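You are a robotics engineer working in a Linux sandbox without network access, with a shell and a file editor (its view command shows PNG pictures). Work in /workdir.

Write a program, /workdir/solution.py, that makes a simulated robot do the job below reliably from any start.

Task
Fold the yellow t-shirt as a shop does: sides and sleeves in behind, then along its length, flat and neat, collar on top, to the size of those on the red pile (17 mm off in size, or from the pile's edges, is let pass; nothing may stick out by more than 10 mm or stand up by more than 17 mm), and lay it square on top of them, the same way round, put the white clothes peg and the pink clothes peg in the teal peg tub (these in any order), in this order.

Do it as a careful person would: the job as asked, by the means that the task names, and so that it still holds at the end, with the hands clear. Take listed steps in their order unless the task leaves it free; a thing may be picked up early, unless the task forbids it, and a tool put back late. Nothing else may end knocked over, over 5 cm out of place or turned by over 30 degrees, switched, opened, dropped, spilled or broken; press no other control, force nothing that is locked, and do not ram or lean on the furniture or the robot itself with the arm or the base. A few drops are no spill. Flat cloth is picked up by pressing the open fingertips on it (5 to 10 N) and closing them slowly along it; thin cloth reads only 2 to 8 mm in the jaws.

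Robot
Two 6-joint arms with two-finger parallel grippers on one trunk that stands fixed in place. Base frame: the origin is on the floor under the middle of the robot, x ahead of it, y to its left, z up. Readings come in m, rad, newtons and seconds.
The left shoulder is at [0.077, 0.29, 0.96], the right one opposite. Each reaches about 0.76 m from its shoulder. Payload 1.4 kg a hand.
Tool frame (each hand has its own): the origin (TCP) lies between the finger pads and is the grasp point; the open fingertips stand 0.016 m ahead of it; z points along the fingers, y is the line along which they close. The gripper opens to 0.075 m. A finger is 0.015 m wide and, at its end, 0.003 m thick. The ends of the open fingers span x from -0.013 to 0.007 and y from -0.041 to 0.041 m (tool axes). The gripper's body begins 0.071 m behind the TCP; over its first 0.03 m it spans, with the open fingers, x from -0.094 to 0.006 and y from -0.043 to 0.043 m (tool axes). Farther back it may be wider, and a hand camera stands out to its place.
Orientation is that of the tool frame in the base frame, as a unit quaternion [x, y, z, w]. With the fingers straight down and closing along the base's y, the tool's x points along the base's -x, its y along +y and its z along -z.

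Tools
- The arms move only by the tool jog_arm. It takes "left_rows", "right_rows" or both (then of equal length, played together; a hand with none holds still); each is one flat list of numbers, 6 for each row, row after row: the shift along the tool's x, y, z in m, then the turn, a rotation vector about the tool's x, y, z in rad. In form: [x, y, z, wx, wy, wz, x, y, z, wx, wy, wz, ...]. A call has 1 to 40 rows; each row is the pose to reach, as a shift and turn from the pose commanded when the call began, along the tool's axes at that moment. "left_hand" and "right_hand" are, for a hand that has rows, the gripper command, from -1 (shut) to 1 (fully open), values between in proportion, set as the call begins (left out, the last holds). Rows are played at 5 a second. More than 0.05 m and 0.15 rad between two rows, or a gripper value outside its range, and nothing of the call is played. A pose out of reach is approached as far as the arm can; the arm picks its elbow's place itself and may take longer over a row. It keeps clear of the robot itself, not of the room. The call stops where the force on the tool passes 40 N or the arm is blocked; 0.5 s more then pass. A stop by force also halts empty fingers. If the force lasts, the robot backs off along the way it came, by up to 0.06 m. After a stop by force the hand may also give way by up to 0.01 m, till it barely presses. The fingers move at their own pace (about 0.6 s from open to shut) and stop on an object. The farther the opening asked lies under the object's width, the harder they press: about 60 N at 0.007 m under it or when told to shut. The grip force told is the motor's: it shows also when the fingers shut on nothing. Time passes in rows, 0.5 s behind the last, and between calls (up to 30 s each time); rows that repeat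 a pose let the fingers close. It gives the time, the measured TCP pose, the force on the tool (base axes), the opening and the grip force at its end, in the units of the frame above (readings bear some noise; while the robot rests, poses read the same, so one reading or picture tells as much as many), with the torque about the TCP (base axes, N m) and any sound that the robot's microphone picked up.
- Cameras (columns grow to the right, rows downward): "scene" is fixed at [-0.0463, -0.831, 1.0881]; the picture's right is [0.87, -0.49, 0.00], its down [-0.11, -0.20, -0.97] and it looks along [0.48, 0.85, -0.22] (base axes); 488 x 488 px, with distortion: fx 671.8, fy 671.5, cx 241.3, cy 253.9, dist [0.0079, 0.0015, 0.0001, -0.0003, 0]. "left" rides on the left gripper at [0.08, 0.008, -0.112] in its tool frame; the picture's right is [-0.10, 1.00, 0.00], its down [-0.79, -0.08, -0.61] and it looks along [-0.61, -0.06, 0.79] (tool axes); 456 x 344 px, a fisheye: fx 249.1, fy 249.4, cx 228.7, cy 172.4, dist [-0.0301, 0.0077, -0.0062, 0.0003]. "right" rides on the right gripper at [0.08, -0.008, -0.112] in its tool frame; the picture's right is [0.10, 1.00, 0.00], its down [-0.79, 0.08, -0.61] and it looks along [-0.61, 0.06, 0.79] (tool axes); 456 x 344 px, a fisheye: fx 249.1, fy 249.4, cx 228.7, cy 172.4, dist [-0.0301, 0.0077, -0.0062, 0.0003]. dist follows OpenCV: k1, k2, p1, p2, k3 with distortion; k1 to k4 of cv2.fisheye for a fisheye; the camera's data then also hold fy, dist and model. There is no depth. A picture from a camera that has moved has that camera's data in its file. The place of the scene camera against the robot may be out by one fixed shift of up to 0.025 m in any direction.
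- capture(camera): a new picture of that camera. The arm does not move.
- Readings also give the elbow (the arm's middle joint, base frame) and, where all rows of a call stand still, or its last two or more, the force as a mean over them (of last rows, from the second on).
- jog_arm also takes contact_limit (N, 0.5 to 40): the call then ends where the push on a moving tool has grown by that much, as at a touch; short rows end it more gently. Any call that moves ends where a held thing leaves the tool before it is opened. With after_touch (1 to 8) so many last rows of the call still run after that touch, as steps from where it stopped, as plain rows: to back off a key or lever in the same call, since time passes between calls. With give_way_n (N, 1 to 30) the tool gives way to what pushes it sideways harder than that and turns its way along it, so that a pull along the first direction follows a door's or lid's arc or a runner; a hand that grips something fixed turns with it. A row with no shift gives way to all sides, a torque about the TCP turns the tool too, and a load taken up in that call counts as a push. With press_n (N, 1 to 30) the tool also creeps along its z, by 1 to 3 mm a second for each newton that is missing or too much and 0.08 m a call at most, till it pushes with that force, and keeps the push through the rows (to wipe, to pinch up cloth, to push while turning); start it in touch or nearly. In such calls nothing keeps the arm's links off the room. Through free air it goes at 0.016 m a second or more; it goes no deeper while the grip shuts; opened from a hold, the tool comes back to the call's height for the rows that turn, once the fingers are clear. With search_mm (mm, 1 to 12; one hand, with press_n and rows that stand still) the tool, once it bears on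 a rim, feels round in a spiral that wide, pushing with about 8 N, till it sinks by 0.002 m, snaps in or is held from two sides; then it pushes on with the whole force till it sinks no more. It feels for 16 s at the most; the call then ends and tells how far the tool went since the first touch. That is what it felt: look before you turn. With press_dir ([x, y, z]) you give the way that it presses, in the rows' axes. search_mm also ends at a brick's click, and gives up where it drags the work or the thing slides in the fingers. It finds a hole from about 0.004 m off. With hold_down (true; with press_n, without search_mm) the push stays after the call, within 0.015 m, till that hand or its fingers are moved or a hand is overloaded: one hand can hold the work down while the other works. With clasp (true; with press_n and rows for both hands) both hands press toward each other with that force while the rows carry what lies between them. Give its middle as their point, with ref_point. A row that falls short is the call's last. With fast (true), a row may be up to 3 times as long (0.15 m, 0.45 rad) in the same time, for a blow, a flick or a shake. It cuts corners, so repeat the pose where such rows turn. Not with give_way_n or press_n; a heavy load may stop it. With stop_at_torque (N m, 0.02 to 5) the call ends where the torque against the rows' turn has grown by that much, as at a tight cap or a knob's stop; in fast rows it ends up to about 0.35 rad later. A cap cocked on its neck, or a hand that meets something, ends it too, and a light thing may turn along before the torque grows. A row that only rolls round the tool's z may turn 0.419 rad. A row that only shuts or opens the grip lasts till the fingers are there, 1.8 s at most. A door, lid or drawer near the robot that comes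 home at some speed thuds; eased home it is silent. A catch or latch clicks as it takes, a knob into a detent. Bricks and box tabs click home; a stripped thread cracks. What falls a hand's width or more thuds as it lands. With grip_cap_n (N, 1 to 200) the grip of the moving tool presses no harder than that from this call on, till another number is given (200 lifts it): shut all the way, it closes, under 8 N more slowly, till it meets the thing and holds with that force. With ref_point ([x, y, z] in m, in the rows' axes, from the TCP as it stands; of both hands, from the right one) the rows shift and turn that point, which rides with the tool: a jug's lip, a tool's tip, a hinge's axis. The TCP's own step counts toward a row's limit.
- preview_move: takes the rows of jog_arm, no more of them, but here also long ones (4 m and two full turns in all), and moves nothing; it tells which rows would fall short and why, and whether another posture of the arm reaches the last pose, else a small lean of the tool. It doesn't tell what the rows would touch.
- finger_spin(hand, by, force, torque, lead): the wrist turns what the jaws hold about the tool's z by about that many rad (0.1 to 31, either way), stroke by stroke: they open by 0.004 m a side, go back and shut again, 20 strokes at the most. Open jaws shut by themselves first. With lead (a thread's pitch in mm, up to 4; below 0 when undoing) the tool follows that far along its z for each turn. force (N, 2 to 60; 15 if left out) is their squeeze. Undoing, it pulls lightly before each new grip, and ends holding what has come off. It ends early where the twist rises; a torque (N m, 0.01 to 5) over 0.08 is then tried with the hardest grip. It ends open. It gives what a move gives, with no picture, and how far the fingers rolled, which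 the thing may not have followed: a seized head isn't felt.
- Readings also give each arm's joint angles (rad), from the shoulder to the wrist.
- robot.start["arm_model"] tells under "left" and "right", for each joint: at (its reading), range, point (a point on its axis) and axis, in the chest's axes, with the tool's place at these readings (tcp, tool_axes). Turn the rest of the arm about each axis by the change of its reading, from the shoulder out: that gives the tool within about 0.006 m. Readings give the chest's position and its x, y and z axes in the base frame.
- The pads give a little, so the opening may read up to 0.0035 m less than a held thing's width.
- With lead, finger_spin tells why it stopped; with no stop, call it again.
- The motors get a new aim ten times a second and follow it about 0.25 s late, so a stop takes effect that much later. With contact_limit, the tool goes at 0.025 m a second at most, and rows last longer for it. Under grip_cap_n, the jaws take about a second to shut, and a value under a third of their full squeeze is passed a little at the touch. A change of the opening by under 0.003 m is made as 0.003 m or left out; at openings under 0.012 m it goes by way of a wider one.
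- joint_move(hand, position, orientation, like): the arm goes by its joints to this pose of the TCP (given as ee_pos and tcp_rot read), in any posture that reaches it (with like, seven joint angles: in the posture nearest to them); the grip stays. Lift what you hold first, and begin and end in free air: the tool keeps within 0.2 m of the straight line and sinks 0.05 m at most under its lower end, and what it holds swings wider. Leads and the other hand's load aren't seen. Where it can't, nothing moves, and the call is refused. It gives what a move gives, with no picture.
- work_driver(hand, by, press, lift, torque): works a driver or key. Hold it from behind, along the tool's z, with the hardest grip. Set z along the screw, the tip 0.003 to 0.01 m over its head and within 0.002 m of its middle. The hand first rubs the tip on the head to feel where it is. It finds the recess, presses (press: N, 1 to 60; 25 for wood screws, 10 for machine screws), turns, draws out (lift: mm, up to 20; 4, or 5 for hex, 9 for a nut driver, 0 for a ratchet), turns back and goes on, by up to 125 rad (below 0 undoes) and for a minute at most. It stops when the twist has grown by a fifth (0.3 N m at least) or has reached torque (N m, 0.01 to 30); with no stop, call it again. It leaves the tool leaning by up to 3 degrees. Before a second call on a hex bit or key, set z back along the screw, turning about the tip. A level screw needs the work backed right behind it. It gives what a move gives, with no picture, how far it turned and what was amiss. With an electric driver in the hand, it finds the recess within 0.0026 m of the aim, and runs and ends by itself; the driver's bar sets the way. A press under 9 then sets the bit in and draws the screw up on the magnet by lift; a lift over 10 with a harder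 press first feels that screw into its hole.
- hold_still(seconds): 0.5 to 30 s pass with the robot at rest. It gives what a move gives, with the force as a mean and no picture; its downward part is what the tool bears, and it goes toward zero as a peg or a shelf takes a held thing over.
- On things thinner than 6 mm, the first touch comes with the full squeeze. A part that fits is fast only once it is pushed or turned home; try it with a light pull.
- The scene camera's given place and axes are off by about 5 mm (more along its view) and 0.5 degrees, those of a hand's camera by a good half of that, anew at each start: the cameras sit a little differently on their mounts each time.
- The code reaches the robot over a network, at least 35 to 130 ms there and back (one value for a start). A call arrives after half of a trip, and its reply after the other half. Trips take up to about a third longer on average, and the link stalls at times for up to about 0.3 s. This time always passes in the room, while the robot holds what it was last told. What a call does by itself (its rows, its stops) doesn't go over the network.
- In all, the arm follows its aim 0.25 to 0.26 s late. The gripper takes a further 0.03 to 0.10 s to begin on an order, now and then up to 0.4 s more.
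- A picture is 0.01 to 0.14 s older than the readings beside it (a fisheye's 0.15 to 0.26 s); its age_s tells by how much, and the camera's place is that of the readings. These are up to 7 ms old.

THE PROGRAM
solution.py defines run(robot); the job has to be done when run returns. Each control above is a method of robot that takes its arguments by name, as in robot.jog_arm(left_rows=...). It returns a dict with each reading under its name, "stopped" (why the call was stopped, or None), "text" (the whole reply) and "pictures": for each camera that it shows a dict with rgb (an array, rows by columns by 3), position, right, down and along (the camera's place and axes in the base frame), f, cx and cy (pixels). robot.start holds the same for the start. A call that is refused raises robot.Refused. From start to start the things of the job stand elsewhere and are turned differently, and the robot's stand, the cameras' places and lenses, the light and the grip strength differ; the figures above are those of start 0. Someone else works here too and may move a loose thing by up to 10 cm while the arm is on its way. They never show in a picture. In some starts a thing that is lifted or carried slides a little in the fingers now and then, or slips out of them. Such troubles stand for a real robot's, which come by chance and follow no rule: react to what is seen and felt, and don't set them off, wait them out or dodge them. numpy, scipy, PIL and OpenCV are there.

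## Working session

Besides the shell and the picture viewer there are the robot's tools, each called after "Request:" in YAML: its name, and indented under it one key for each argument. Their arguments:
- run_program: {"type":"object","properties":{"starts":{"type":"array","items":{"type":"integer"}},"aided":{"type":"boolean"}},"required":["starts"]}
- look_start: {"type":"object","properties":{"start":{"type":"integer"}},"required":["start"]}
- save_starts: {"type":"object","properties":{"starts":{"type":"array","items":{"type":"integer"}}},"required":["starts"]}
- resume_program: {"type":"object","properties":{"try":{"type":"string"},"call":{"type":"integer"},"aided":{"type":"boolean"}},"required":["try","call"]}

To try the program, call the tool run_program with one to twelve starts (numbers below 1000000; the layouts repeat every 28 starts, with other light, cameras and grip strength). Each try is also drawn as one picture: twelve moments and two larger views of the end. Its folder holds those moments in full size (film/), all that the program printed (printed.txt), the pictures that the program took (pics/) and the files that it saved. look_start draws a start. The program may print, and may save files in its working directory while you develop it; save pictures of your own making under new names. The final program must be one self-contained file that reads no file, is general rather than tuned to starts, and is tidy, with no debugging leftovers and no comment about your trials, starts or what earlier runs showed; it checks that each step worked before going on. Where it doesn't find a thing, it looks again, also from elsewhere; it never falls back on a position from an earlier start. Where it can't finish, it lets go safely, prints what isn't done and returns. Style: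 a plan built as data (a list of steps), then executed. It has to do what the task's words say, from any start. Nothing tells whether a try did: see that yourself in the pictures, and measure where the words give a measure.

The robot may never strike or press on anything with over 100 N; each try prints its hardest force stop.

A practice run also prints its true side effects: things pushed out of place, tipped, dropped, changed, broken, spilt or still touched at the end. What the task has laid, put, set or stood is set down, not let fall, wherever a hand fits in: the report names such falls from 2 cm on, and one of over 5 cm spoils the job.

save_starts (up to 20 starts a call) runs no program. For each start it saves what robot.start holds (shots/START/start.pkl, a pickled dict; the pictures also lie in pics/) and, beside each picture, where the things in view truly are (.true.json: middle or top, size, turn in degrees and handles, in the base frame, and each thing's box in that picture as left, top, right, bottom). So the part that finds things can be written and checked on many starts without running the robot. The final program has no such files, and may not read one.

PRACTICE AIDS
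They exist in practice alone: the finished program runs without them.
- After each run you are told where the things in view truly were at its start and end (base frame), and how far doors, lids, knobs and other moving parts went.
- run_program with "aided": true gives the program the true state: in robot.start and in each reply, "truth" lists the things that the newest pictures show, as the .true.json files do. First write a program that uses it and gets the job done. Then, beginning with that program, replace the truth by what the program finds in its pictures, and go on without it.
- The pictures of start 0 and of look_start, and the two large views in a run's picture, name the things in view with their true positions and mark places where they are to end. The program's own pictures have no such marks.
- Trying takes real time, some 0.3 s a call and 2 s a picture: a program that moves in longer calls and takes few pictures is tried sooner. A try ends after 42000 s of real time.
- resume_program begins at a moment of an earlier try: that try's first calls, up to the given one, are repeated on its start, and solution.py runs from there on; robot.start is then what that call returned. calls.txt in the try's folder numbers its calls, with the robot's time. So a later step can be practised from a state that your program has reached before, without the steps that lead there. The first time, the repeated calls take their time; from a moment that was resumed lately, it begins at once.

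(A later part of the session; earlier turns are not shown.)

```bash
cd /workdir && cat src/f_*.py src/g_*.py src/h_*.py src/i_*.py
```

```text
# ---------------------------------------------------------------- outlines and patterns

class Line:
    """Evenly spaced points along a line, with the normals to its right."""

    def __init__(self, corners, step=0.004):
        corners = np.asarray(corners, float)
        along = np.r_[0, np.cumsum(norm(np.diff(corners, axis=0)))]
        marks = np.linspace(0, along[-1], max(int(along[-1] / step), 1) + 1)
        knots = np.array([np.interp(marks, along, column) for column in corners.T]).T
        self.points, self.normals = (knots[1:] + knots[:-1]) / 2, unit(np.diff(knots, axis=0))[:, ::-1] * [1, -1]

    def __add__(self, other):
        joined = copy.copy(self)
        joined.points, joined.normals = np.r_[self.points, other.points], np.r_[self.normals, other.normals]
        return joined

    def part(self, chosen, frame):
        """The chosen points, as they lie in this frame."""
        line = copy.copy(self)
        line.points, line.normals = frame.local(self.points[chosen]), self.normals[chosen] @ frame.axes.T
        return line

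    def widened(self, by):
        return self.points + by * self.normals


class Frame:
    """Where a pattern lies on the table, or many such places at once."""

    def __init__(self, origin, turn):
        self.origin, self.turn = np.asarray(origin, float), turn
        self.across, self.up = self.axes = np.array([heading(turn).T, heading(turn + np.pi / 2).T])

    def __call__(self, *local):
        local = np.squeeze(local)
        return self.origin + local[..., :1] * self.across + local[..., 1:] * self.up

    def __getitem__(self, index):
        return Frame(self.origin[index], self.turn[index])

    def local(self, places):
        return (places - self.origin) @ self.axes.T


class Outline(Line):
    """The rim of the largest patch of a mask."""

    def __init__(self, mask, grid):
        contours = cv2.findContours(mask.astype(np.uint8), cv2.RETR_EXTERNAL, cv2.CHAIN_APPROX_NONE)[0]
        contour = max(contours, key=cv2.contourArea)
        self.grid, self.area = grid, cv2.contourArea(contour) * grid.cell**2
        self.mask = cv2.drawContours(np.zeros(mask.shape, np.uint8), [contour], 0, 1, -1)
        rim = ndimage.gaussian_filter1d(grid.places(contour[:, 0]), 0.002 / grid.cell, axis=0, mode="wrap")
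        super().__init__(np.r_[rim, rim[:1]], 0.002)
        self.normals = unit(ndimage.gaussian_filter1d(self.normals, 1.5, axis=0, mode="wrap"))
        self.points += self.normals * grid.cell / 2
        self.centre = centroid(self.points)
        self.tree = cKDTree(np.c_[self.points, 0.008 * self.normals])

    def misses(self, pattern, frame):
        """For each point of the placed pattern, how far off the rim is in place and direction, and its index."""
        return self.tree.query(np.c_[frame(pattern.points), 0.008 * pattern.normals @ frame.axes])

    def agreement(self, pattern, frame, tolerance=0.005):
        return np.exp(-0.5 * (self.misses(pattern, frame)[0] / tolerance)**2).mean()

    def refine(self, pattern, frame, reach=0.015, tolerance=0.004):
        for scale in np.geomspace(reach, tolerance, 8):
            misses, nearest = self.misses(pattern, frame)
            points, normals = frame(pattern.points), pattern.normals @ frame.axes
            pivot = points.mean(0)
            rows = np.c_[normals, (left_of((points - pivot).T).T * normals).sum(1)]
            weighted = rows.T / (1 + (misses / scale)**2)**2
            step = np.linalg.solve(weighted @ rows + np.diag([0.3, 0.3, 0.003]),
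                                   weighted @ ((self.points[nearest] - points) * normals).sum(1))
            frame = Frame(pivot + step[:2] + rot_z(step[2])[:2, :2] @ (frame.origin - pivot), frame.turn + step[2])
        return frame

    def find(self, pattern, count=8):
        """The frames in which the pattern fits best, best first."""
        points, normals, peaks = self.points[::2], self.normals[::2], []
        pivot = pattern.points.mean(0)
        for turn in np.arange(0, 2 * np.pi, 0.1):
            frame = Frame((0, 0), turn)
            i, j = np.nonzero(normals @ (pattern.normals @ frame.axes).T > 0.95)
            votes, xs, ys = np.histogram2d(*(points[i] - frame(pattern.points - pivot)[j] - self.centre).T,
                                           np.arange(-0.4, 0.4, 0.008))
            votes = cv2.GaussianBlur(votes, (0, 0), 1)
            x, y = np.unravel_index(votes.argmax(), votes.shape)
            peaks.append((votes.max(), Frame(self.centre + [xs[x] + 0.004, ys[y] + 0.004] - frame(pivot), turn)))
        frames = [self.refine(pattern, frame) for _, frame in sorted(peaks, key=lambda peak: -peak[0])[:count]]
        return sorted(frames, key=lambda frame: -self.agreement(pattern, frame))


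def mirrored(corners):
    return [(-x, y) for x, y in corners[::-1]]


def both_sides(corners):
    return {1: Line(corners), -1: Line(mirrored(corners))}


# The flat shirt: x runs across it and y up from the middle of its hem.
HALF_BODY, ARMPIT, NECK_PEAK = 0.159, 0.258, (0.051, 0.437)
SHOULDER_END, CUFF = (0.137, 0.394), [(0.195, 0.240), (0.240, 0.311)]
HALF_COLLAR = [(0.075, 0.421), (0.060, 0.427), NECK_PEAK, (0.036, 0.429), (0.02, 0.425), (0.0, 0.423)]
COLLAR = Line(HALF_COLLAR + mirrored(HALF_COLLAR))
SLOPES = both_sides([SHOULDER_END, HALF_COLLAR[0]])
SLEEVES = both_sides([(HALF_BODY, ARMPIT), *CUFF, (0.21, 0.343), (0.173, 0.373), SHOULDER_END])
SIDES = both_sides([(HALF_BODY, 0.0), (HALF_BODY, ARMPIT - 0.02)])
HEMS = both_sides([(0.0, 0.0), (HALF_BODY, 0.0)])
YOKE = COLLAR + SLOPES[1] + SLOPES[-1]
BODY = YOKE + SIDES[1] + SIDES[-1] + HEMS[1] + HEMS[-1]


class Packet:
    """The rectangle that a folded shirt fills, from its outline and roughly its turn."""

    def __init__(self, outline, turn):
        for _ in range(4):
            askew = wrap(angle_of(outline.normals.T) - turn, np.pi / 2)
            straight = (abs(askew) < 0.25) & (Frame(outline.centre, turn).local(outline.points)[:, 1] < 0.07)
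            turn += askew[straight].sum() / (straight.sum() + 1)
        frame = Frame(outline.centre, turn)
        x, y = frame.local(outline.points).T
        left, right = (np.median(x[(abs(y) < 0.06) & (side * x > 0)]) for side in (-1, 1))
        fold, top = np.median(y[(abs(x) < 0.05) & (y < 0)]), (y[x < 0].max() + y[x > 0].max()) / 2
        self.frame = Frame(frame((left + right) / 2, (fold + top) / 2), turn)
        self.size, self.outline = np.array([right - left, top - fold]), outline


# ---------------------------------------------------------------- the things on the table

PEGS = ("white peg", "pink peg")
SIZES = {"white peg": (0.07, 0.021, 0.016), "pink peg": (0.07, 0.021, 0.016), "tub": (0.11, 0.075, 0.04)}
FOLDED, PILE_HEIGHT = np.array([0.189, 0.229]), 0.042


def long_axis(outline):
    m = cv2.moments(np.float32(outline) * 1000)
    return np.arctan2(2 * m["mu11"], m["mu20"] - m["mu02"]) / 2


def shared_outline(views, grid, height, colour):
    """The outline, at this height, of what has the colour in every view that sees it."""
    mask, seen = True, False
    for view in views:
        image, quality = rectify(view, grid, height)
        mask, seen = mask & (colour(Colours(image)) | (quality <= 0)), seen | (quality > 0)
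    mask = ndimage.binary_opening(mask & seen, iterations=2)
    if mask.sum() * grid.cell**2 < 0.002:
        raise Trouble("a thing is not where it was seen before")
    return Outline(mask, grid)


class Scene:
    """Where the things lie, and where the table is free."""

    def __init__(self, rig):
        self.rig, self.survey = rig, Survey(rig)
        self.things = {}
        self.pile = self.shirt = None
        self.shirt_views = []

    def explore(self):
        self.survey.run()
        self.map_table()
        self.find_pile()
        for name in SIZES:
            self.locate(name)

    def map_table(self):
        """Finds the shirt, and beyond it where the table's other things begin."""
        grid = Grid((0.45, 0.25), 0.75, 0.01)
        places = grid.all_places()[self.survey.margin(grid.all_places()) > 0.03]
        counts = np.zeros((len(places), 3))
        for view in self.survey.views:
            colours = Colours(view.image())
            masks = np.dstack([view.clear(), colours.table, colours.shirt]) & view.clear()[..., None]
            at = np.clip(view.pixels(on_plane(places, 0.0)), 0, [455, 343]).astype(int)
            counts += masks[at[:, 1], at[:, 0]]
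        seen, bare, yellow = counts.T
        shirt = (yellow > 0.5 * seen) & (yellow > 3)
        if not shirt.any():
            raise Trouble("the yellow shirt is not in sight")
        table = Frame(np.median(places[shirt], axis=0), self.survey.table[0])
        self.shirt = disc(table.origin, 0.17)
        along = table.local(places)[:, 1]
        taken = np.sort(np.r_[along[(bare < 0.3 * seen) & (along > 0.3) & (places[:, 0] > 0.22)], [0.7] * 9])
        self.things["others"] = Block(table(0.0, taken[8] + 0.49), table.turn, (1.0, 0.5), TABLE + 0.3)
        for arm, columns in self.rig.outlooks.items():
            clear = (self.things["others"].gap(bodies(arm.base, columns[0])[3]) - BALLS).min(1) > 0.02
            self.rig.outlooks[arm] = [column[clear] for column in columns]

    def find_pile(self):
        place = self.survey.places["pile"]
        for arm in self.rig.by_distance(place):
            views = self.rig.look_round(arm, disc(place, 0.17), 3)
            outline = shared_outline(views, Grid(place, 0.2, 0.001), 0.025, lambda colours: colours.things["pile"])
            collar = outline.find(COLLAR)[0]
            if outline.agreement(COLLAR, collar, 0.003) > 0.75:
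                self.pile = Frame(Packet(outline, collar.turn).frame.origin, collar.turn)
                self.things["pile"] = Block(self.pile.origin, collar.turn, FOLDED / 2, TABLE + PILE_HEIGHT)
                return
        raise Trouble("the collar of the red pile is not to be seen")

    def sightings(self, name, place):
        for radius in (0.07, 0.3):
            for arm in self.rig.by_distance(place):
                for view in self.rig.look_round(arm, disc(place, radius), 3):
                    outline = find_landmarks(view, Colours(view.image()), 0.6).get(name)
                    if outline is not None and self.on_table(centroid(outline)):
                        yield outline

    def locate(self, name):
        """Looks for a peg or the tub, first where it last was, till it is seen from close by."""
        for _ in range(4):
            last = self.survey.places[name]
            outline = next(self.sightings(name, last), None)
            if outline is None:
                break
            place = self.survey.places[name] = centroid(outline)
            if norm(place - last) < 0.03:
                size = np.array(SIZES[name])
                self.things[name] = Block(place, long_axis(outline), size[:2] / 2, TABLE + size[2])
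                return self.things[name]
        raise Trouble(f"the {name} is not to be seen")

    def on_table(self, places):
        return (self.survey.margin(places) > -0.02) & (self.things["others"].gap(places) > -0.02)

    def level(self, places):
        """The height of what lies under all of these places, or None at the pile's edge."""
        gaps = self.things["pile"].gap(np.array(places))
        return 0.0 if gaps.min() > 0.012 else PILE_HEIGHT if gaps.max() < -0.012 else None

    def blocks(self, *but):
        return [block for name, block in self.things.items() if name not in but]

    def gap(self, places, *but):
        return np.min([block.gap(places) for block in self.blocks(*but) + TRUNK[:1]], 0)

    def room(self, places, *but):
        """How far these places are from the table's edges, the robot and the things."""
        return np.minimum(self.survey.margin(places), self.gap(places, *but))

    def spots(self, step, turns):
        """Frames all over the table."""
        places = Grid((0.45, 0.1), 0.65, step).all_places().reshape(-1, 2)
        places = places[self.on_table(places)]
        return Frame(np.repeat(places, len(turns), 0), np.tile(turns, len(places)))


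# ---------------------------------------------------------------- taking hold and letting go

HOLDS_CLOTH = 0.0008
PINCH = Grasp(0.036, 7.0, HOLDS_CLOTH, 0.018, scoop=0.018, berth=0.028)


def worry(margin, scale=0.02):
    """A cost that is 1 with no margin left and fades as the margin grows."""
    return np.logaddexp(0, -margin / scale)**2 / np.log(2)**2


def station(place, height, closing, twist, lean=0.0, tilt=0.8):
    return (*place, height, closing, twist, lean, tilt)


def ways_through(stations, step):
    """Ways through stations (x, y, height, closing, twist, lean, tilt); all hands pass their n-th station together."""
    stations = {arm: np.array(rows, float) for arm, rows in stations.items()}
    lengths = np.max([norm(np.diff(rows * [1, 1, 1, 0.06, 0, 0.08, 0], axis=0)) for rows in stations.values()], 0)
    along = np.r_[0, np.cumsum((lengths + 1e-6) / step)]
    marks = np.linspace(0, along[-1], int(np.ceil(along[-1])) + 1)
    ways = {}
    for arm, rows in stations.items():
        x, y, height, closing, twist, lean, tilt = (np.interp(marks, along, column) for column in rows.T)
        ways[arm] = Way(np.c_[x, y, TABLE + height], closing, twist, lean, tilt)
    return ways


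class Hands:
    """Pinches, carries and lets go."""

    def __init__(self, rig, scene):
        self.rig, self.scene = rig, scene

    def plan(self, options, grasp=PINCH, but=None):
        """The course for the first of these sets of ways that the arms can follow, or None."""
        self.rig.rest(*self.rig.arms)
        for ways in options:
            course = Course(ways, self.scene.blocks(but), grasp)
            if course.sound and self.rig.allows(course.tracks):
                return course
        return None

    def take(self, course):
        """Sets the open fingertips down, presses and shuts them; True if each hand then holds enough."""
        rig, arms, grasp = self.rig, course.arms, course.grasp
        self.scene.shirt_views = []
        slide = np.linspace(TOUCH_ROW, OPEN_ROW, 1 + round(grasp.slide / 0.008))
        descent = np.r_[TRANSIT_ROWS + 1:OPEN_ROW, TOUCH_ROW, slide]
        pushes = grasp.force * np.r_[np.zeros(len(HOVER_HEIGHTS)), 0.4, np.ones(len(slide))]
        press = 0.0 if grasp.slide else grasp.force
        if (rig.play(course.part(np.r_[:TRANSIT_ROWS + 1]), dict.fromkeys(arms, grasp.opening))
                and rig.play(course.part(descent), push=pushes)
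                and rig.play(course.part([OPEN_ROW + 0.5]), dict.fromkeys(arms, grasp.opening / 2), press)
                and rig.play(course.part([HOLD_ROW] * 2), dict.fromkeys(arms, 0.0), press)
                and min(arm.width for arm in arms) >= grasp.least):
            for arm in arms:
                arm.holding = True
            return True
        self.let_go(arms, grasp.opening, grasp.slide)
        return False

    def advance(self, course, row):
        """Plays the course forward or backward to this row; False if the robot broke off."""
        rows = np.linspace(course.row, row, abs(row - course.row) + 1).round().astype(int)
        arrived = len(rows) == 1 or self.rig.play(course.part(rows[1:]))
        off = sum(norm(track - arm.read) for arm, track in course.part(rows).items())
        course.row = row if arrived else rows[off.argmin()]
        return arrived

    def follow(self, course, row=-1):
        """Goes on along the course as long as all hands hold; True if they still do at this row."""
        for _ in range(3):
            arrived = self.advance(course, row % course.length)
            if min(arm.width for arm in course.arms) < HOLDS_CLOTH:
                break
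            if arrived:
                return True
        return False

    def set_down(self, course):
        """Takes whatever is still held to the end of the course, and lets go there."""
        any(self.advance(course, course.length - 1) for _ in range(3))
        self.let_go(course.arms, course.grasp.release, course.grasp.slide)

    def let_go(self, arms, opening, slide=0.0):
        """Opens the fingers and draws them out, level by `slide`, along themselves, up and apart, till they are empty."""
        for _ in range(3):
            ways = {}
            for arm in arms:
                arm.holding, (p, tool) = False, arm.aimed_pose()
                level = p - np.outer(np.r_[0, 0, 0.015:slide:0.015], unit(tool[:, 2] * [1, 1, 0]))
                away = level[-1] - np.outer([0.006, 0.02, 0.04, 0.05, 0.05], tool[:, 2]) * (0.4 if slide else 1.0)
                away += np.c_[np.zeros(5), np.multiply([0, 0, 0, 0.02, 0.06], arm.sign * (len(arms) - 1)),
                              [0, 0.002, 0.015, 0.05, 0.07]]
                ways[arm] = Way.like(np.r_[level, away], tool, np.r_[[0.001] * len(level), 0.002, 0.003, 0.005, 0.01, 0.015])
            self.rig.play(Course(ways, self.scene.blocks(*PEGS)).tracks, dict.fromkeys(arms, opening))
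            for arm in arms:
                if not arm.in_step:
                    self.rig.recover(arm)
            self.rig.grip(dict.fromkeys(arms, 0.0), 2)
            arms, opening, slide = [arm for arm in arms if arm.width > HOLDS_CLOTH], 0.05, 0.0
            if not arms:
                return


# ---------------------------------------------------------------- seeing the shirt

FLANKS = {side: SLOPES[side] + SLEEVES[side] + SIDES[side] for side in (1, -1)}
CORNERS = {side: SIDES[side] + HEMS[side] for side in (1, -1)}
RIGHT_ANGLE = Line([(-0.15, 0.0), (0.0, 0.0), (0.0, 0.15)])
OPEN_SHOULDER = COLLAR + SLOPES[-1]
OPEN_HALF = COLLAR + FLANKS[-1] + HEMS[-1]
WHOLE_SHIRT = BODY + SLEEVES[1] + SLEEVES[-1]
PINCH_DEPTH = 0.027


class Grip:
    """Where the inner finger stands on the cloth, the direction in which the outer one closes, and its leeway."""

    def __init__(self, place, closing, twist):
        self.place, self.closing, self.twist = place, closing, twist

    def suited_to(self, arm):
        """The grip crossing the rim as obliquely as this arm needs to reach it."""
        swivel = min(np.linspace(-0.9, 0.9, 13), key=lambda turn: abs(turn) - 40 * min(
            arm.spare_pinch(self.place, self.closing + turn, self.twist) + 0.01, 0))
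        inward = PINCH_DEPTH * heading(self.closing)
        return Grip(self.place + (np.cos(swivel) - 1) * inward + np.sin(swivel) / 2 * left_of(inward),
                    self.closing + swivel, self.twist)


class Sight:
    """The shirt from above: its outline, where the print on its chest shows, and what is `seen` at all."""

    def __init__(self, outline, colours, seen):
        self.outline, self.seen = outline, seen
        inside = ndimage.binary_erosion(outline.mask, iterations=4)
        self.print = outline.grid.all_places()[ndimage.binary_opening(colours.print & inside)]

    def face_up(self, frame):
        return (norm(self.print - frame(0.0, 0.283)) < 0.08).sum() * self.outline.grid.cell**2 > 1.5e-4

    def pose(self):
        """The frame in which the flat shirt explains most of the outline."""
        patterns = (BODY, *FLANKS.values(), CORNERS[1] + CORNERS[-1])
        frames = [frame for pattern in patterns for frame in self.outline.find(pattern, 5)]
        return max(frames, key=lambda frame: self.shows(WHOLE_SHIRT, frame))

    def shows(self, pattern, frame):
        return self.outline.agreement(pattern, frame, 0.008)

    def edge_grip(self, index, twist, depth=PINCH_DEPTH):
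        """A grip across the rim at one of its points."""
        points = self.outline.points
        along = points[(index + 7) % len(points)] - points[index - 7]
        inward = left_of(unit(along))
        return Grip(points[index] + depth * inward, angle_of(inward), twist)

    def grip_near(self, place, twist):
        return self.edge_grip(norm(self.outline.points - place).argmin(), twist)

    def hem_grip(self, frame, side):
        """A grip at this corner of the hem; None if the rim has no corner thereabouts."""
        points = frame.local(self.outline.points) * [side, 1]
        off = norm(points - (HALF_BODY, 0.0))
        index = np.where(off < 0.16, points @ (0.7, -1.0), -np.inf).argmax()
        return self.edge_grip(index, 0.8) if off[index] < 0.12 else None

    def open_side(self):
        """The frames that go with the hem's corner and with the shoulder on the side x < 0; None unless both show."""
        yokes = [self.outline.refine(OPEN_SHOULDER, frame, 0.008)
                 for pattern in (OPEN_SHOULDER + SLEEVES[-1], OPEN_HALF) for frame in self.outline.find(pattern, 5)]
        yoke = max(yokes, key=lambda frame: self.shows(OPEN_SHOULDER, frame) + 2 * self.shows(WHOLE_SHIRT, frame))
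        for hem in self.outline.find(CORNERS[-1], 16):
            if (min(self.shows(CORNERS[-1], hem), self.shows(OPEN_SHOULDER, yoke)) > 0.72
                    and abs(wrap(hem.turn - yoke.turn)) < 0.6 and norm(hem(-0.11, 0.25) - yoke(-0.11, 0.25)) < 0.05):
                return hem, yoke
        return None

    def line_grips(self, frames, lines):
        """Grips at the hem and at the shoulder of the open side, so far from the shirt's middle."""
        for frame, line, sign in zip(frames, lines, (1, -1)):
            points = frame.local(self.outline.points)
            edge = (sign * points[abs(points[:, 0] + line) < 0.003, 1]).min()
            yield Grip(frame(-line, sign * (edge + PINCH_DEPTH)), frame.turn + sign * np.pi / 2, 0.3)

    def is_hem_corner(self, place):
        return any(self.shows(RIGHT_ANGLE, frame) > 0.82 and norm(frame.origin - place) < 0.06
                   for frame in self.outline.find(RIGHT_ANGLE))

    def shows_shoulder(self, frame, side):
        return norm(self.outline.points - frame(side * 0.13, 0.398)).min() < 0.035

    def grip_far_from(self, place):
        return self.edge_grip(norm(self.outline.points - place).argmax(), 0.7, 0.03)


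class Eyes:
    """Looks for the shirt where it is expected, and farther afield till all of it is seen; views serve till a grasp."""

    def __init__(self, rig, scene):
        self.rig, self.scene = rig, scene

    def sight(self, views, centre, height):
        grid = Grid(centre, 0.45, 0.0015)
        image, seen = top_view(views, grid, height)
        colours, on_table = Colours(image), self.scene.on_table(grid.all_places())
        mask = ndimage.binary_opening((colours.shirt | colours.print) & seen & on_table, iterations=2)
        return Sight(Outline(mask, grid), colours, seen) if mask.sum() * grid.cell**2 > 0.004 else None

    def look(self, height=0.005):
        centre, views = self.scene.shirt.mean(0), self.scene.shirt_views
        places = np.vstack([centre + (self.scene.shirt[k::1 + k] - centre) * share
                            for k, share in enumerate((1.0, 0.75, 0.5, 0.25))])
        for turn in range(5):
            size = norm(places - places.mean(0)).max()
            if turn or not views:
                views += self.rig.look_at(self.rig.by_distance(places.mean(0))[0], places, 1 + min(int(size / 0.11), 3))
            sight = self.sight(views, centre, height)
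            if sight is None:
                places = self.scene.spots(0.07, [0.0]).origin
                continue
            outline, grid = sight.outline, sight.outline.grid
            whole = np.r_[outline.points, grid.all_places()[::10, ::10][outline.mask[::10, ::10] > 0]]
            cut = whole[~grid.sample(ndimage.binary_erosion(sight.seen, iterations=5), whole)]
            if not len(cut):
                self.scene.shirt = outline.widened(0.03)[::10]
                return sight
            places, centre = disc(cut[len(cut) // 2], 0.1), outline.centre
        raise Trouble("the yellow shirt is not to be seen")
```

```bash
cd /workdir && cat src/j_*.py src/k_*.py
```

```text
# ---------------------------------------------------------------- spreading the shirt

ALONG, OVERRUN, MOST_LAYS = np.pi / 2, 0.035, 24


class Lay:
    """A way to hang the shirt up and draw it out over the table, along the x of a frame.

    In that frame, `held` tells what each hand holds and `cloth` what the shirt covers in the end. The steps that follow
    need `pinches` (hand, place, closing, twist), `reaches` (hand, place) and `room` (places). The hands end at `height`.
    """

    def __init__(self, held, cloth, height, pinches, reaches=(), room=()):
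        self.hands = {side: np.subtract(place, (OVERRUN, 0.0)) for side, place in held.items()}
        self.pinches, self.reaches, self.room, self.touchdown = pinches, reaches, room, np.subtract(min(cloth), (0.08, 0.0))
        self.height, self.rim = height, Line(cloth + cloth[:1], 0.045)
        self.cloth = np.r_[cloth, self.rim.points, [np.mean(cloth, 0)]]
        self.depth = np.mean([place[0] for place in held.values()]) - min(cloth)[0]
        self.travel = np.array([self.depth + 0.05, 0.0])

    def frames(self, scene, arms):
        """The best places on the table for it, best first. Where room is short, the cloth may touch the pile."""
        spots, pile = scene.spots(0.0125, np.arange(0, 2 * np.pi, 0.08)), scene.things["pile"]
        cost = np.zeros(len(spots.turn))
        for place in self.cloth:
            cost = np.maximum(cost, worry(scene.room(spots(place), "pile") - 0.025, 0.008))
            spots, cost = spots[cost < 12], cost[cost < 12]
        cost += 5 * np.sqrt(worry(np.min([pile.gap(spots(place)) for place in self.cloth], 0) - 0.02, 0.008))
        cost += np.minimum(worry(scene.room(spots(self.touchdown))), 10)
        cost += sum(worry(scene.room(spots(place)), 0.01) for place in self.room)
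        for side, place in self.reaches:
            cost += worry(arms[side].spare_reach(spots(place), 0.03) - 0.03, 0.04) + worry(TRUNK[0].gap(spots(place)) - 0.08)
        for side, end in self.hands.items():
            cost += worry(arms[side].spare_reach(spots(end), 0.0) - 0.03, 0.01) + worry(scene.gap(spots(end)) - 0.05, 0.012)
            cost += worry(arms[side].spare_reach(spots(end - self.travel), self.depth) - 0.02)
            wrist = spots(end) + 0.12 * unit(arms[side].base[:2] - spots(end))
            cost += worry(scene.gap(wrist)) * np.clip((arms[side].distance(spots(end)) - 0.55) / 0.2, 0, 1)
            for place in (spots(end), spots(end - self.travel)):
                cost += worry(TRUNK[0].gap(place) - 0.07) + worry(scene.things["others"].gap(place) - 0.06)
        for side, place, closing, twist in self.pinches:
            cost += worry(arms[side].spare_pinch(spots(place), spots.turn + closing, twist) - 0.01, 0.012)
            cost += worry(scene.gap(spots(place)) - 0.045, 0.012)
        if len(self.hands) == 2:
            gap = spots(self.hands["left"]) - spots(self.hands["right"])
            cost += worry(gap[:, 1] - 0.1)
        for _ in range(5 if len(cost) else 0):
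            frame = spots[cost.argmin()]
            cost[(norm(spots.origin - frame.origin) < 0.03) & (abs(wrap(spots.turn - frame.turn)) < 0.13)] = np.inf
            yield frame

    def ways(self, grips, frame, level):
        taken = np.array([grip.place for grip in grips.values()])
        ends = np.array([frame(self.hands[arm.side]) for arm in grips])
        starts = ends - self.travel @ frame.axes
        for i, arm in enumerate(grips):
            starts += arm.within_reach(starts[i], self.depth + 0.03) - starts[i]
        turn = wrap(angle_of(ends[0] - ends[-1]) - angle_of(taken[0] - taken[-1]))
        twist, stations = 0.4 if len(grips) == 2 else 9.0, {}
        for (arm, grip), start, end in zip(grips.items(), starts, ends):
            offsets = grip.place - taken.mean(0), rot_z(-turn)[:2, :2] @ (start - starts.mean(0))
            rows = [station(grip.place, level + height, grip.closing, grip.twist) for height in (-0.003, 0.05)]
            for share, height in ((0.25, 0.65 * self.depth), (0.6, self.depth + 0.03), (1.0, self.depth + 0.03)):
                place = (1 - share) * taken.mean(0) + share * starts.mean(0)
                place += rot_z(share * turn)[:2, :2] @ ((1 - share) * offsets[0] + share * offsets[1])
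                rows.append(station(place, height, grip.closing + share * turn, twist))
            stations[arm] = rows + [station(place, height, grip.closing + turn, twist) for place, height in
                                    ((start + 0.04 * frame.across, self.depth - 0.025), (end - 0.11 * frame.across, 0.065),
                                     (end - 0.04 * frame.across, 0.016 + self.height), (end, self.height))]
        return ways_through(stations, np.array([25, 48, 48, 48, 35, 40, 22, 11]) / 1000)


def one_hand_lay(side, toward="right"):
    cloth = [(0.0, 0.0), (-0.15, 0.04), (-0.3, 0.08), (-0.45, 0.08), (-0.51, 0.0), (-0.45, -0.08), (-0.3, -0.08),
             (-0.15, -0.04)]
    other = "left" if toward == "right" else "right"
    return Lay({side: (0.02, 0.0)}, cloth, 0.015,
               [(toward, (-0.02, 0.0), 0.0, 1.0)] + [(other, (-0.47, y), 0.0, 0.7) for y in (-0.06, 0.06)])


def diagonal_lay(span):
    cloth = [(0.0, 0.0), (-0.13, 0.02), (-0.22, 0.07), (-0.28, 0.15), (-0.3, 0.25), (-0.295, 0.38), (0.0, span)]
    return Lay({"right": (0.02, 0.0), "left": (0.02, span)}, cloth, 0.035,
               [("right", (-0.28, 0.23), 0.0, 0.7), ("right", (-0.14, 0.03), 1.0, 0.7), ("left", (0.0, span), 0.0, 2.0),
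                ("left", (-0.29, 0.37), 0.0, 2.0)])


def hem_lay(span):
    cloth = [(0.0, HALF_BODY), (-0.31, 0.2), (-0.43, 0.07), (-0.43, -0.07), (-0.31, -0.2), (0.0, -HALF_BODY)]
    return Lay({"right": (0.02, span / 2), "left": (0.02, -span / 2)}, cloth, 0.012,
               [("right", (-0.37, 0.13), 0.0, 0.4), ("left", (-0.02, 0.14), 0.8, 0.8)])


def side_lay(shoulder, hem, edge, *needs):
    cloth = [(edge, 0.4), (0.05, 0.437), (-0.125, 0.437), (-0.24, 0.311), (-0.159, 0.0), (edge, 0.0)]
    return Lay({"right": shoulder, "left": hem}, cloth, 0.012, *needs)


FOLD_LINE, HEM_FLAP = 0.107, 0.046
BEFORE_FOLDING = [("right", (-FOLD_LINE, 0.39), ALONG, 0.4), ("left", (HEM_FLAP - HALF_BODY, 0.02), ALONG, 0.4)]
FOLDING_LAY = side_lay((0.112, 0.392), (0.102, 0.016), 0.095,
                       [("left", (-0.226, 0.313), 0.6, 0.5), ("left", (-0.147, 0.014), 0.0, 0.9),
                        ("right", (0.08, 0.4), 0.9, 0.4)], [("right", (0.08, y)) for y in (0.14, 0.62)],
                       [(0.11, 0.42), *((-0.11, y) for y in (0.1, 0.2, 0.3, 0.4)), (-0.16, 0.48)])


class Spreader:
    """Hangs the shirt up and lays it out, again and again, till it lies flat and face up."""

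    def __init__(self, rig, scene, hands, eyes):
        self.rig, self.scene, self.hands, self.eyes = rig, scene, hands, eyes
        self.done, self.missed, self.laid, self.strip = [None], [], None, None

    def hang(self, grips, lay):
        """Does one lay; False if the arms cannot reach, or have missed the cloth there twice."""
        spot = np.mean([grip.place for grip in grips.values()], 0)
        if sum(norm(spot - missed) < 0.025 for missed in self.missed) > 1:
            return False
        grips = {arm: grip.suited_to(arm) for arm, grip in grips.items()}
        level = self.scene.level([grip.place - out * heading(grip.closing) for grip in grips.values()
                                  for out in (0.0, PINCH.opening)])
        if level is None or min(arm.spare_pinch(grip.place, 0.0, 2.0) for arm, grip in grips.items()) < -0.05:
            return False
        for frame in lay.frames(self.scene, {arm.side: arm for arm in self.rig.arms}):
            course = self.hands.plan([lay.ways(grips, frame, level)])
            if course:
                if not self.hands.take(course):
                    self.missed.append(spot)
                    raise Miss("the fingers did not get hold of the shirt")
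                self.laid, self.missed = frame if self.hands.follow(course) else None, []
                self.hands.set_down(course)
                self.scene.shirt = frame(lay.rim.widened(0.04))
                return True
        return False

    def side_move(self, hem, shoulder):
        span = max(norm(shoulder.place - hem.place), 0.345) + 0.02
        lay = side_lay((0.125, span + 0.016), (0.13, 0.016), 0.145, BEFORE_FOLDING)
        return "side", {self.rig.right: shoulder, self.rig.left: hem}, lay

    def side_moves(self, sight, frame, hems):
        """Ways to take a side by its hem and its shoulder. Taking the side x < 0 turns the shirt over."""
        last, open_side = self.done[-1], sight.open_side()
        sides = (-1,) if last == "side" else (1, -1) if sight.face_up(frame) else (-1, 1)
        if open_side and sides[0] == -1:
            yield self.side_move(*sight.line_grips(open_side, (0.122, 0.122)))
        for (x, y), side in itertools.product(((0.13, 0.398), (0.165, 0.378), (0.105, 0.41)), sides):
            if hems[side] and (sight.shows_shoulder(frame, side) or last == "hem"):
                yield self.side_move(hems[side], sight.grip_near(frame(side * x, y), 0.4))
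        if self.strip:
            yield self.side_move(sight.grip_near(self.strip(-0.13, -0.04), 0.8), sight.grip_near(self.strip(-0.085, 0.42), 0.4))

    def moves(self, sight):
        """What could be done after the last lays, the most promising first: its name, the grips and the lay."""
        (left, right), last, frame = self.rig.arms, self.done[-1], sight.pose()
        known = sight.outline.area > 0.078 and sight.shows(WHOLE_SHIRT, frame) > 0.3
        hems = {side: sight.hem_grip(frame, side) if known else None for side in (1, -1)}
        if not set(self.done[-6:]) <= {"side", "fold"}:
            yield from self.side_moves(sight, frame, hems)
        if all(hems.values()) and last != "hem" and sight.shows(CORNERS[1] + CORNERS[-1], frame) > 0.55:
            corners = sorted(hems.values(), key=lambda grip: grip.place @ (0.5, 1.0))
            yield "hem", dict(zip((right, left), corners)), hem_lay(norm(corners[0].place - corners[1].place) + 0.01)
        lowest = sight.grip_far_from(sight.outline.centre if self.laid is None else
                                     self.laid.origin if last in ("end", "middle") else self.laid(2.0, 0.2))
        ends = sorted([lowest, sight.grip_far_from(lowest.place)], key=lambda grip: grip.place[1])
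        span = norm(ends[0].place - ends[1].place)
        if last == "end" and span > 0.37:
            yield "ends", {right: ends[0], left: ends[1]}, diagonal_lay(span + 0.02)
        for arm in self.rig.arms:
            yield "end", {arm: lowest}, one_hand_lay(arm.side, "left" if sight.is_hem_corner(lowest.place) else "right")
        for arm in self.rig.arms:
            yield "end", {arm: sight.grip_near(arm.base[:2] + (0.35, 0.0), 1.0)}, one_hand_lay(arm.side)
        for arm, share in itertools.product(self.rig.by_distance(sight.outline.centre), (0.0, 0.5, 0.85)):
            near = sight.grip_near(arm.base[:2], 9.0)
            near.place += (1 - share) * (sight.outline.centre - near.place)
            yield "middle", {arm: near}, one_hand_lay(arm.side)

    def spread(self):
        for _ in range(MOST_LAYS):
            sight = self.eyes.look()
            open_side = self.done[-1] == "side" and sight.open_side()
            if open_side and sight.face_up(open_side[1]):
                self.done.append("fold")
                return
            try:
                self.done.append(next(name for name, grips, lay in self.moves(sight) if self.hang(grips, lay)))
            except StopIteration:
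                raise Trouble("the shirt is out of reach") from None
            except Miss:
                continue
            self.strip = None
        raise Trouble("the shirt could not be spread out")


# ---------------------------------------------------------------- folding

STRIP_WIDTH, HEM_WIDTH = 0.176, 0.156
LANDING, DRIFT = {1: 0.315, -1: 0.302}, 0.013
CORNER_PINCH = Grasp(0.046, 7.0, 0.0018, 0.018, scoop=0.023, berth=0.024)
STRIP_AREA = list(itertools.product(np.linspace(-0.14, 0.13, 6), np.linspace(-0.03, 0.47, 10)))


class Strip:
    """The shirt with its sides `folded` in: its frame, at the middle of the hem, and its width along its length."""

    def __init__(self, outline, frame, folded):
        for _ in range(2):
            x, y = frame.local(outline.points).T
            facing = (outline.normals @ frame.axes.T)[:, 0] * (abs(y - 0.2) < 0.18)
            slant, middle = np.mean([np.polyfit(y[side * facing > 0.7], x[side * facing > 0.7] - side * STRIP_WIDTH / 2, 1)
                                     for side in folded], 0)
            frame = Frame(frame(middle, np.median(y[(abs(x - middle) < 0.07) & (y < 0.2)])), frame.turn - slant)
        self.frame, self.points = frame, frame.local(outline.points)
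        x, y = self.points.T
        self.length = y.max()
        self.sides = np.array([[pick(x[abs(y - share * self.length) < 0.015]) for pick in (min, max)]
                               for share in np.linspace(0.08, 0.85, 6)])
        self.widths = np.diff(self.sides)[:, 0]
        self.collar = frame.local(outline.find(COLLAR)[0](HALF_COLLAR[-1]))

    def farthest(self, *outward):
        return self.points[(self.points @ outward).argmax()]


class Folder:
    """Folds the spread shirt."""

    def __init__(self, rig, scene, hands, eyes, spreader):
        self.rig, self.scene, self.hands, self.eyes, self.spreader = rig, scene, hands, eyes, spreader
        self.frame = self.packet = None

    def take(self, options, grasp):
        """Takes hold of the cloth for the first of the ways that can be followed."""
        course = self.hands.plan(options, grasp)
        if course is None:
            raise Trouble("the shirt is out of reach")
        if not self.hands.take(course):
            raise Miss("the fingers did not get hold of the shirt")
        return course

    def move(self, options, grasp=PINCH):
        course = self.take(options, grasp)
        held = self.hands.follow(course)
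        self.hands.set_down(course)
        if not held:
            raise Trouble("the shirt slipped out of the fingers")
        return course

    def strip(self, *folded):
        strip = Strip(self.eyes.look(0.008).outline, self.frame, folded)
        self.frame = self.spreader.strip = strip.frame
        return strip

    def fold_first_side(self):
        """Hangs the shirt by the line of the fold and lays it face down, the side on top."""
        sight = self.eyes.look()
        open_side = sight.open_side()
        grips = open_side and dict(zip(self.rig.arms, sight.line_grips(open_side, (HALF_BODY - HEM_FLAP, FOLD_LINE))))
        if not grips or not self.spreader.hang(grips, FOLDING_LAY):
            raise Trouble("the line of the first fold is out of reach")
        sight = self.eyes.look()
        self.frame = sight.outline.find(OPEN_HALF)[0]
        if sight.shows(OPEN_HALF, self.frame) < 0.65 or sight.face_up(self.frame):
            raise Trouble("the shirt does not lie flat and face down")
        strip = self.strip(1)
        askew = max(abs(strip.collar[0]), abs(strip.sides[:3] - (0.006 - HALF_BODY, STRIP_WIDTH / 2)).max())
        if askew > 0.022 or strip.farthest(-1.0, 0.1)[0] > -0.21:
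            raise Trouble("the first side is not folded neatly")

    def turn_in(self, held, width, closing, rise, shift):
        """Turns the held point over the second fold, on a low arc."""
        frame, goal = self.frame, np.array([STRIP_WIDTH - 2 * width - held[0], held[1] + shift])
        arc = ((0, -0.003, 0.8), (0.03, 0.015, 0.8), (0.3, rise, 0.6), (0.7, rise, 0.3), (1, 0.005 + 0.3 * rise, 0.15))
        stations = [station(frame(held + (goal - held) * share), height, frame.turn + closing * (1 - 2 * share), 0.3,
                            -share, tilt) for share, height, tilt in arc]
        self.move(ways_through({arm: stations}, 0.02) for arm in self.rig.arms)

    def fold_second_side(self):
        self.turn_in(self.strip(1).farthest(-1.0, -1.0) + (0.024, 0.012), HEM_WIDTH, 0.0, 0.035, 0.0)

    def fold_second_sleeve(self):
        self.turn_in(self.strip(1).farthest(-1.0, 0.1) + (0.027, 0.0), STRIP_WIDTH, 0.6, 0.07, 0.012)
        self.scene.shirt = self.frame(STRIP_AREA)
        if abs(self.strip(-1, 1).widths - STRIP_WIDTH).max() > 0.028:
            raise Trouble("the second side is not folded neatly")

    @staticmethod
    def collar_ways(strip, near, far, tow):
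        frame, stations = strip.frame, {}
        for arm, side, edge in zip((far, near), (-1, 1), strip.sides[-1]):
            x = edge - side * 0.023
            top = strip.points[abs(strip.points[:, 0] - x) < 0.004, 1].max() - PINCH_DEPTH
            end = tow + LANDING[side] - top
            arc = ((top, -0.003, 1, 0, 0.8), (top + 0.015, 0.02, 1, 0, 0.8), (top + tow - 0.01, 0.07, 1, 0, 0.8),
                   (top + tow - 0.04, 0.09, 0.6, 0, 0.8), (tow + 0.235, 0.09, -0.4, -0.3, 0.8),
                   (end + 0.07, 0.07, -1, -0.7, 0.5), (end, 0.02, -1, -1.0, 0.25))
            stations[arm] = [station(frame(x + DRIFT * max(-askew, 0), y), height, frame.turn - ALONG - 0.7 * side * askew,
                                     0.25, lean, tilt) for y, height, askew, lean, tilt in arc]
        return ways_through(stations, np.array([20, 22, 20, 25, 25, 18]) / 1000)

    def fold_length(self):
        """Draws the strip straight by its shoulders and turns them over onto the hem."""
        strip, frame = self.strip(-1, 1), self.frame
        options = (self.collar_ways(strip, near, near.partner, tow) for near in self.rig.arms[::-1]
                   for tow in np.arange(0.11, 0.38, 0.02) if near.spare_reach(frame(0.08, tow - 0.04), 0.03) > 0.03)
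        course = self.move(options, CORNER_PINCH)
        self.spreader.strip = None
        shoulders = np.mean([way.places[-1, :2] for way in course.ways], 0)
        self.measure(Frame(shoulders + 0.06 * frame.up, frame.turn + np.pi), 0.0)

    def measure(self, expected, height):
        self.scene.shirt = disc(expected.origin, 0.19)
        self.packet = Packet(self.eyes.look(height + 0.015).outline, expected.turn)
        if abs(self.packet.size - FOLDED).max() > 0.025:
            raise Trouble("the folded shirt is not of the pile's size")
        return self.packet
```

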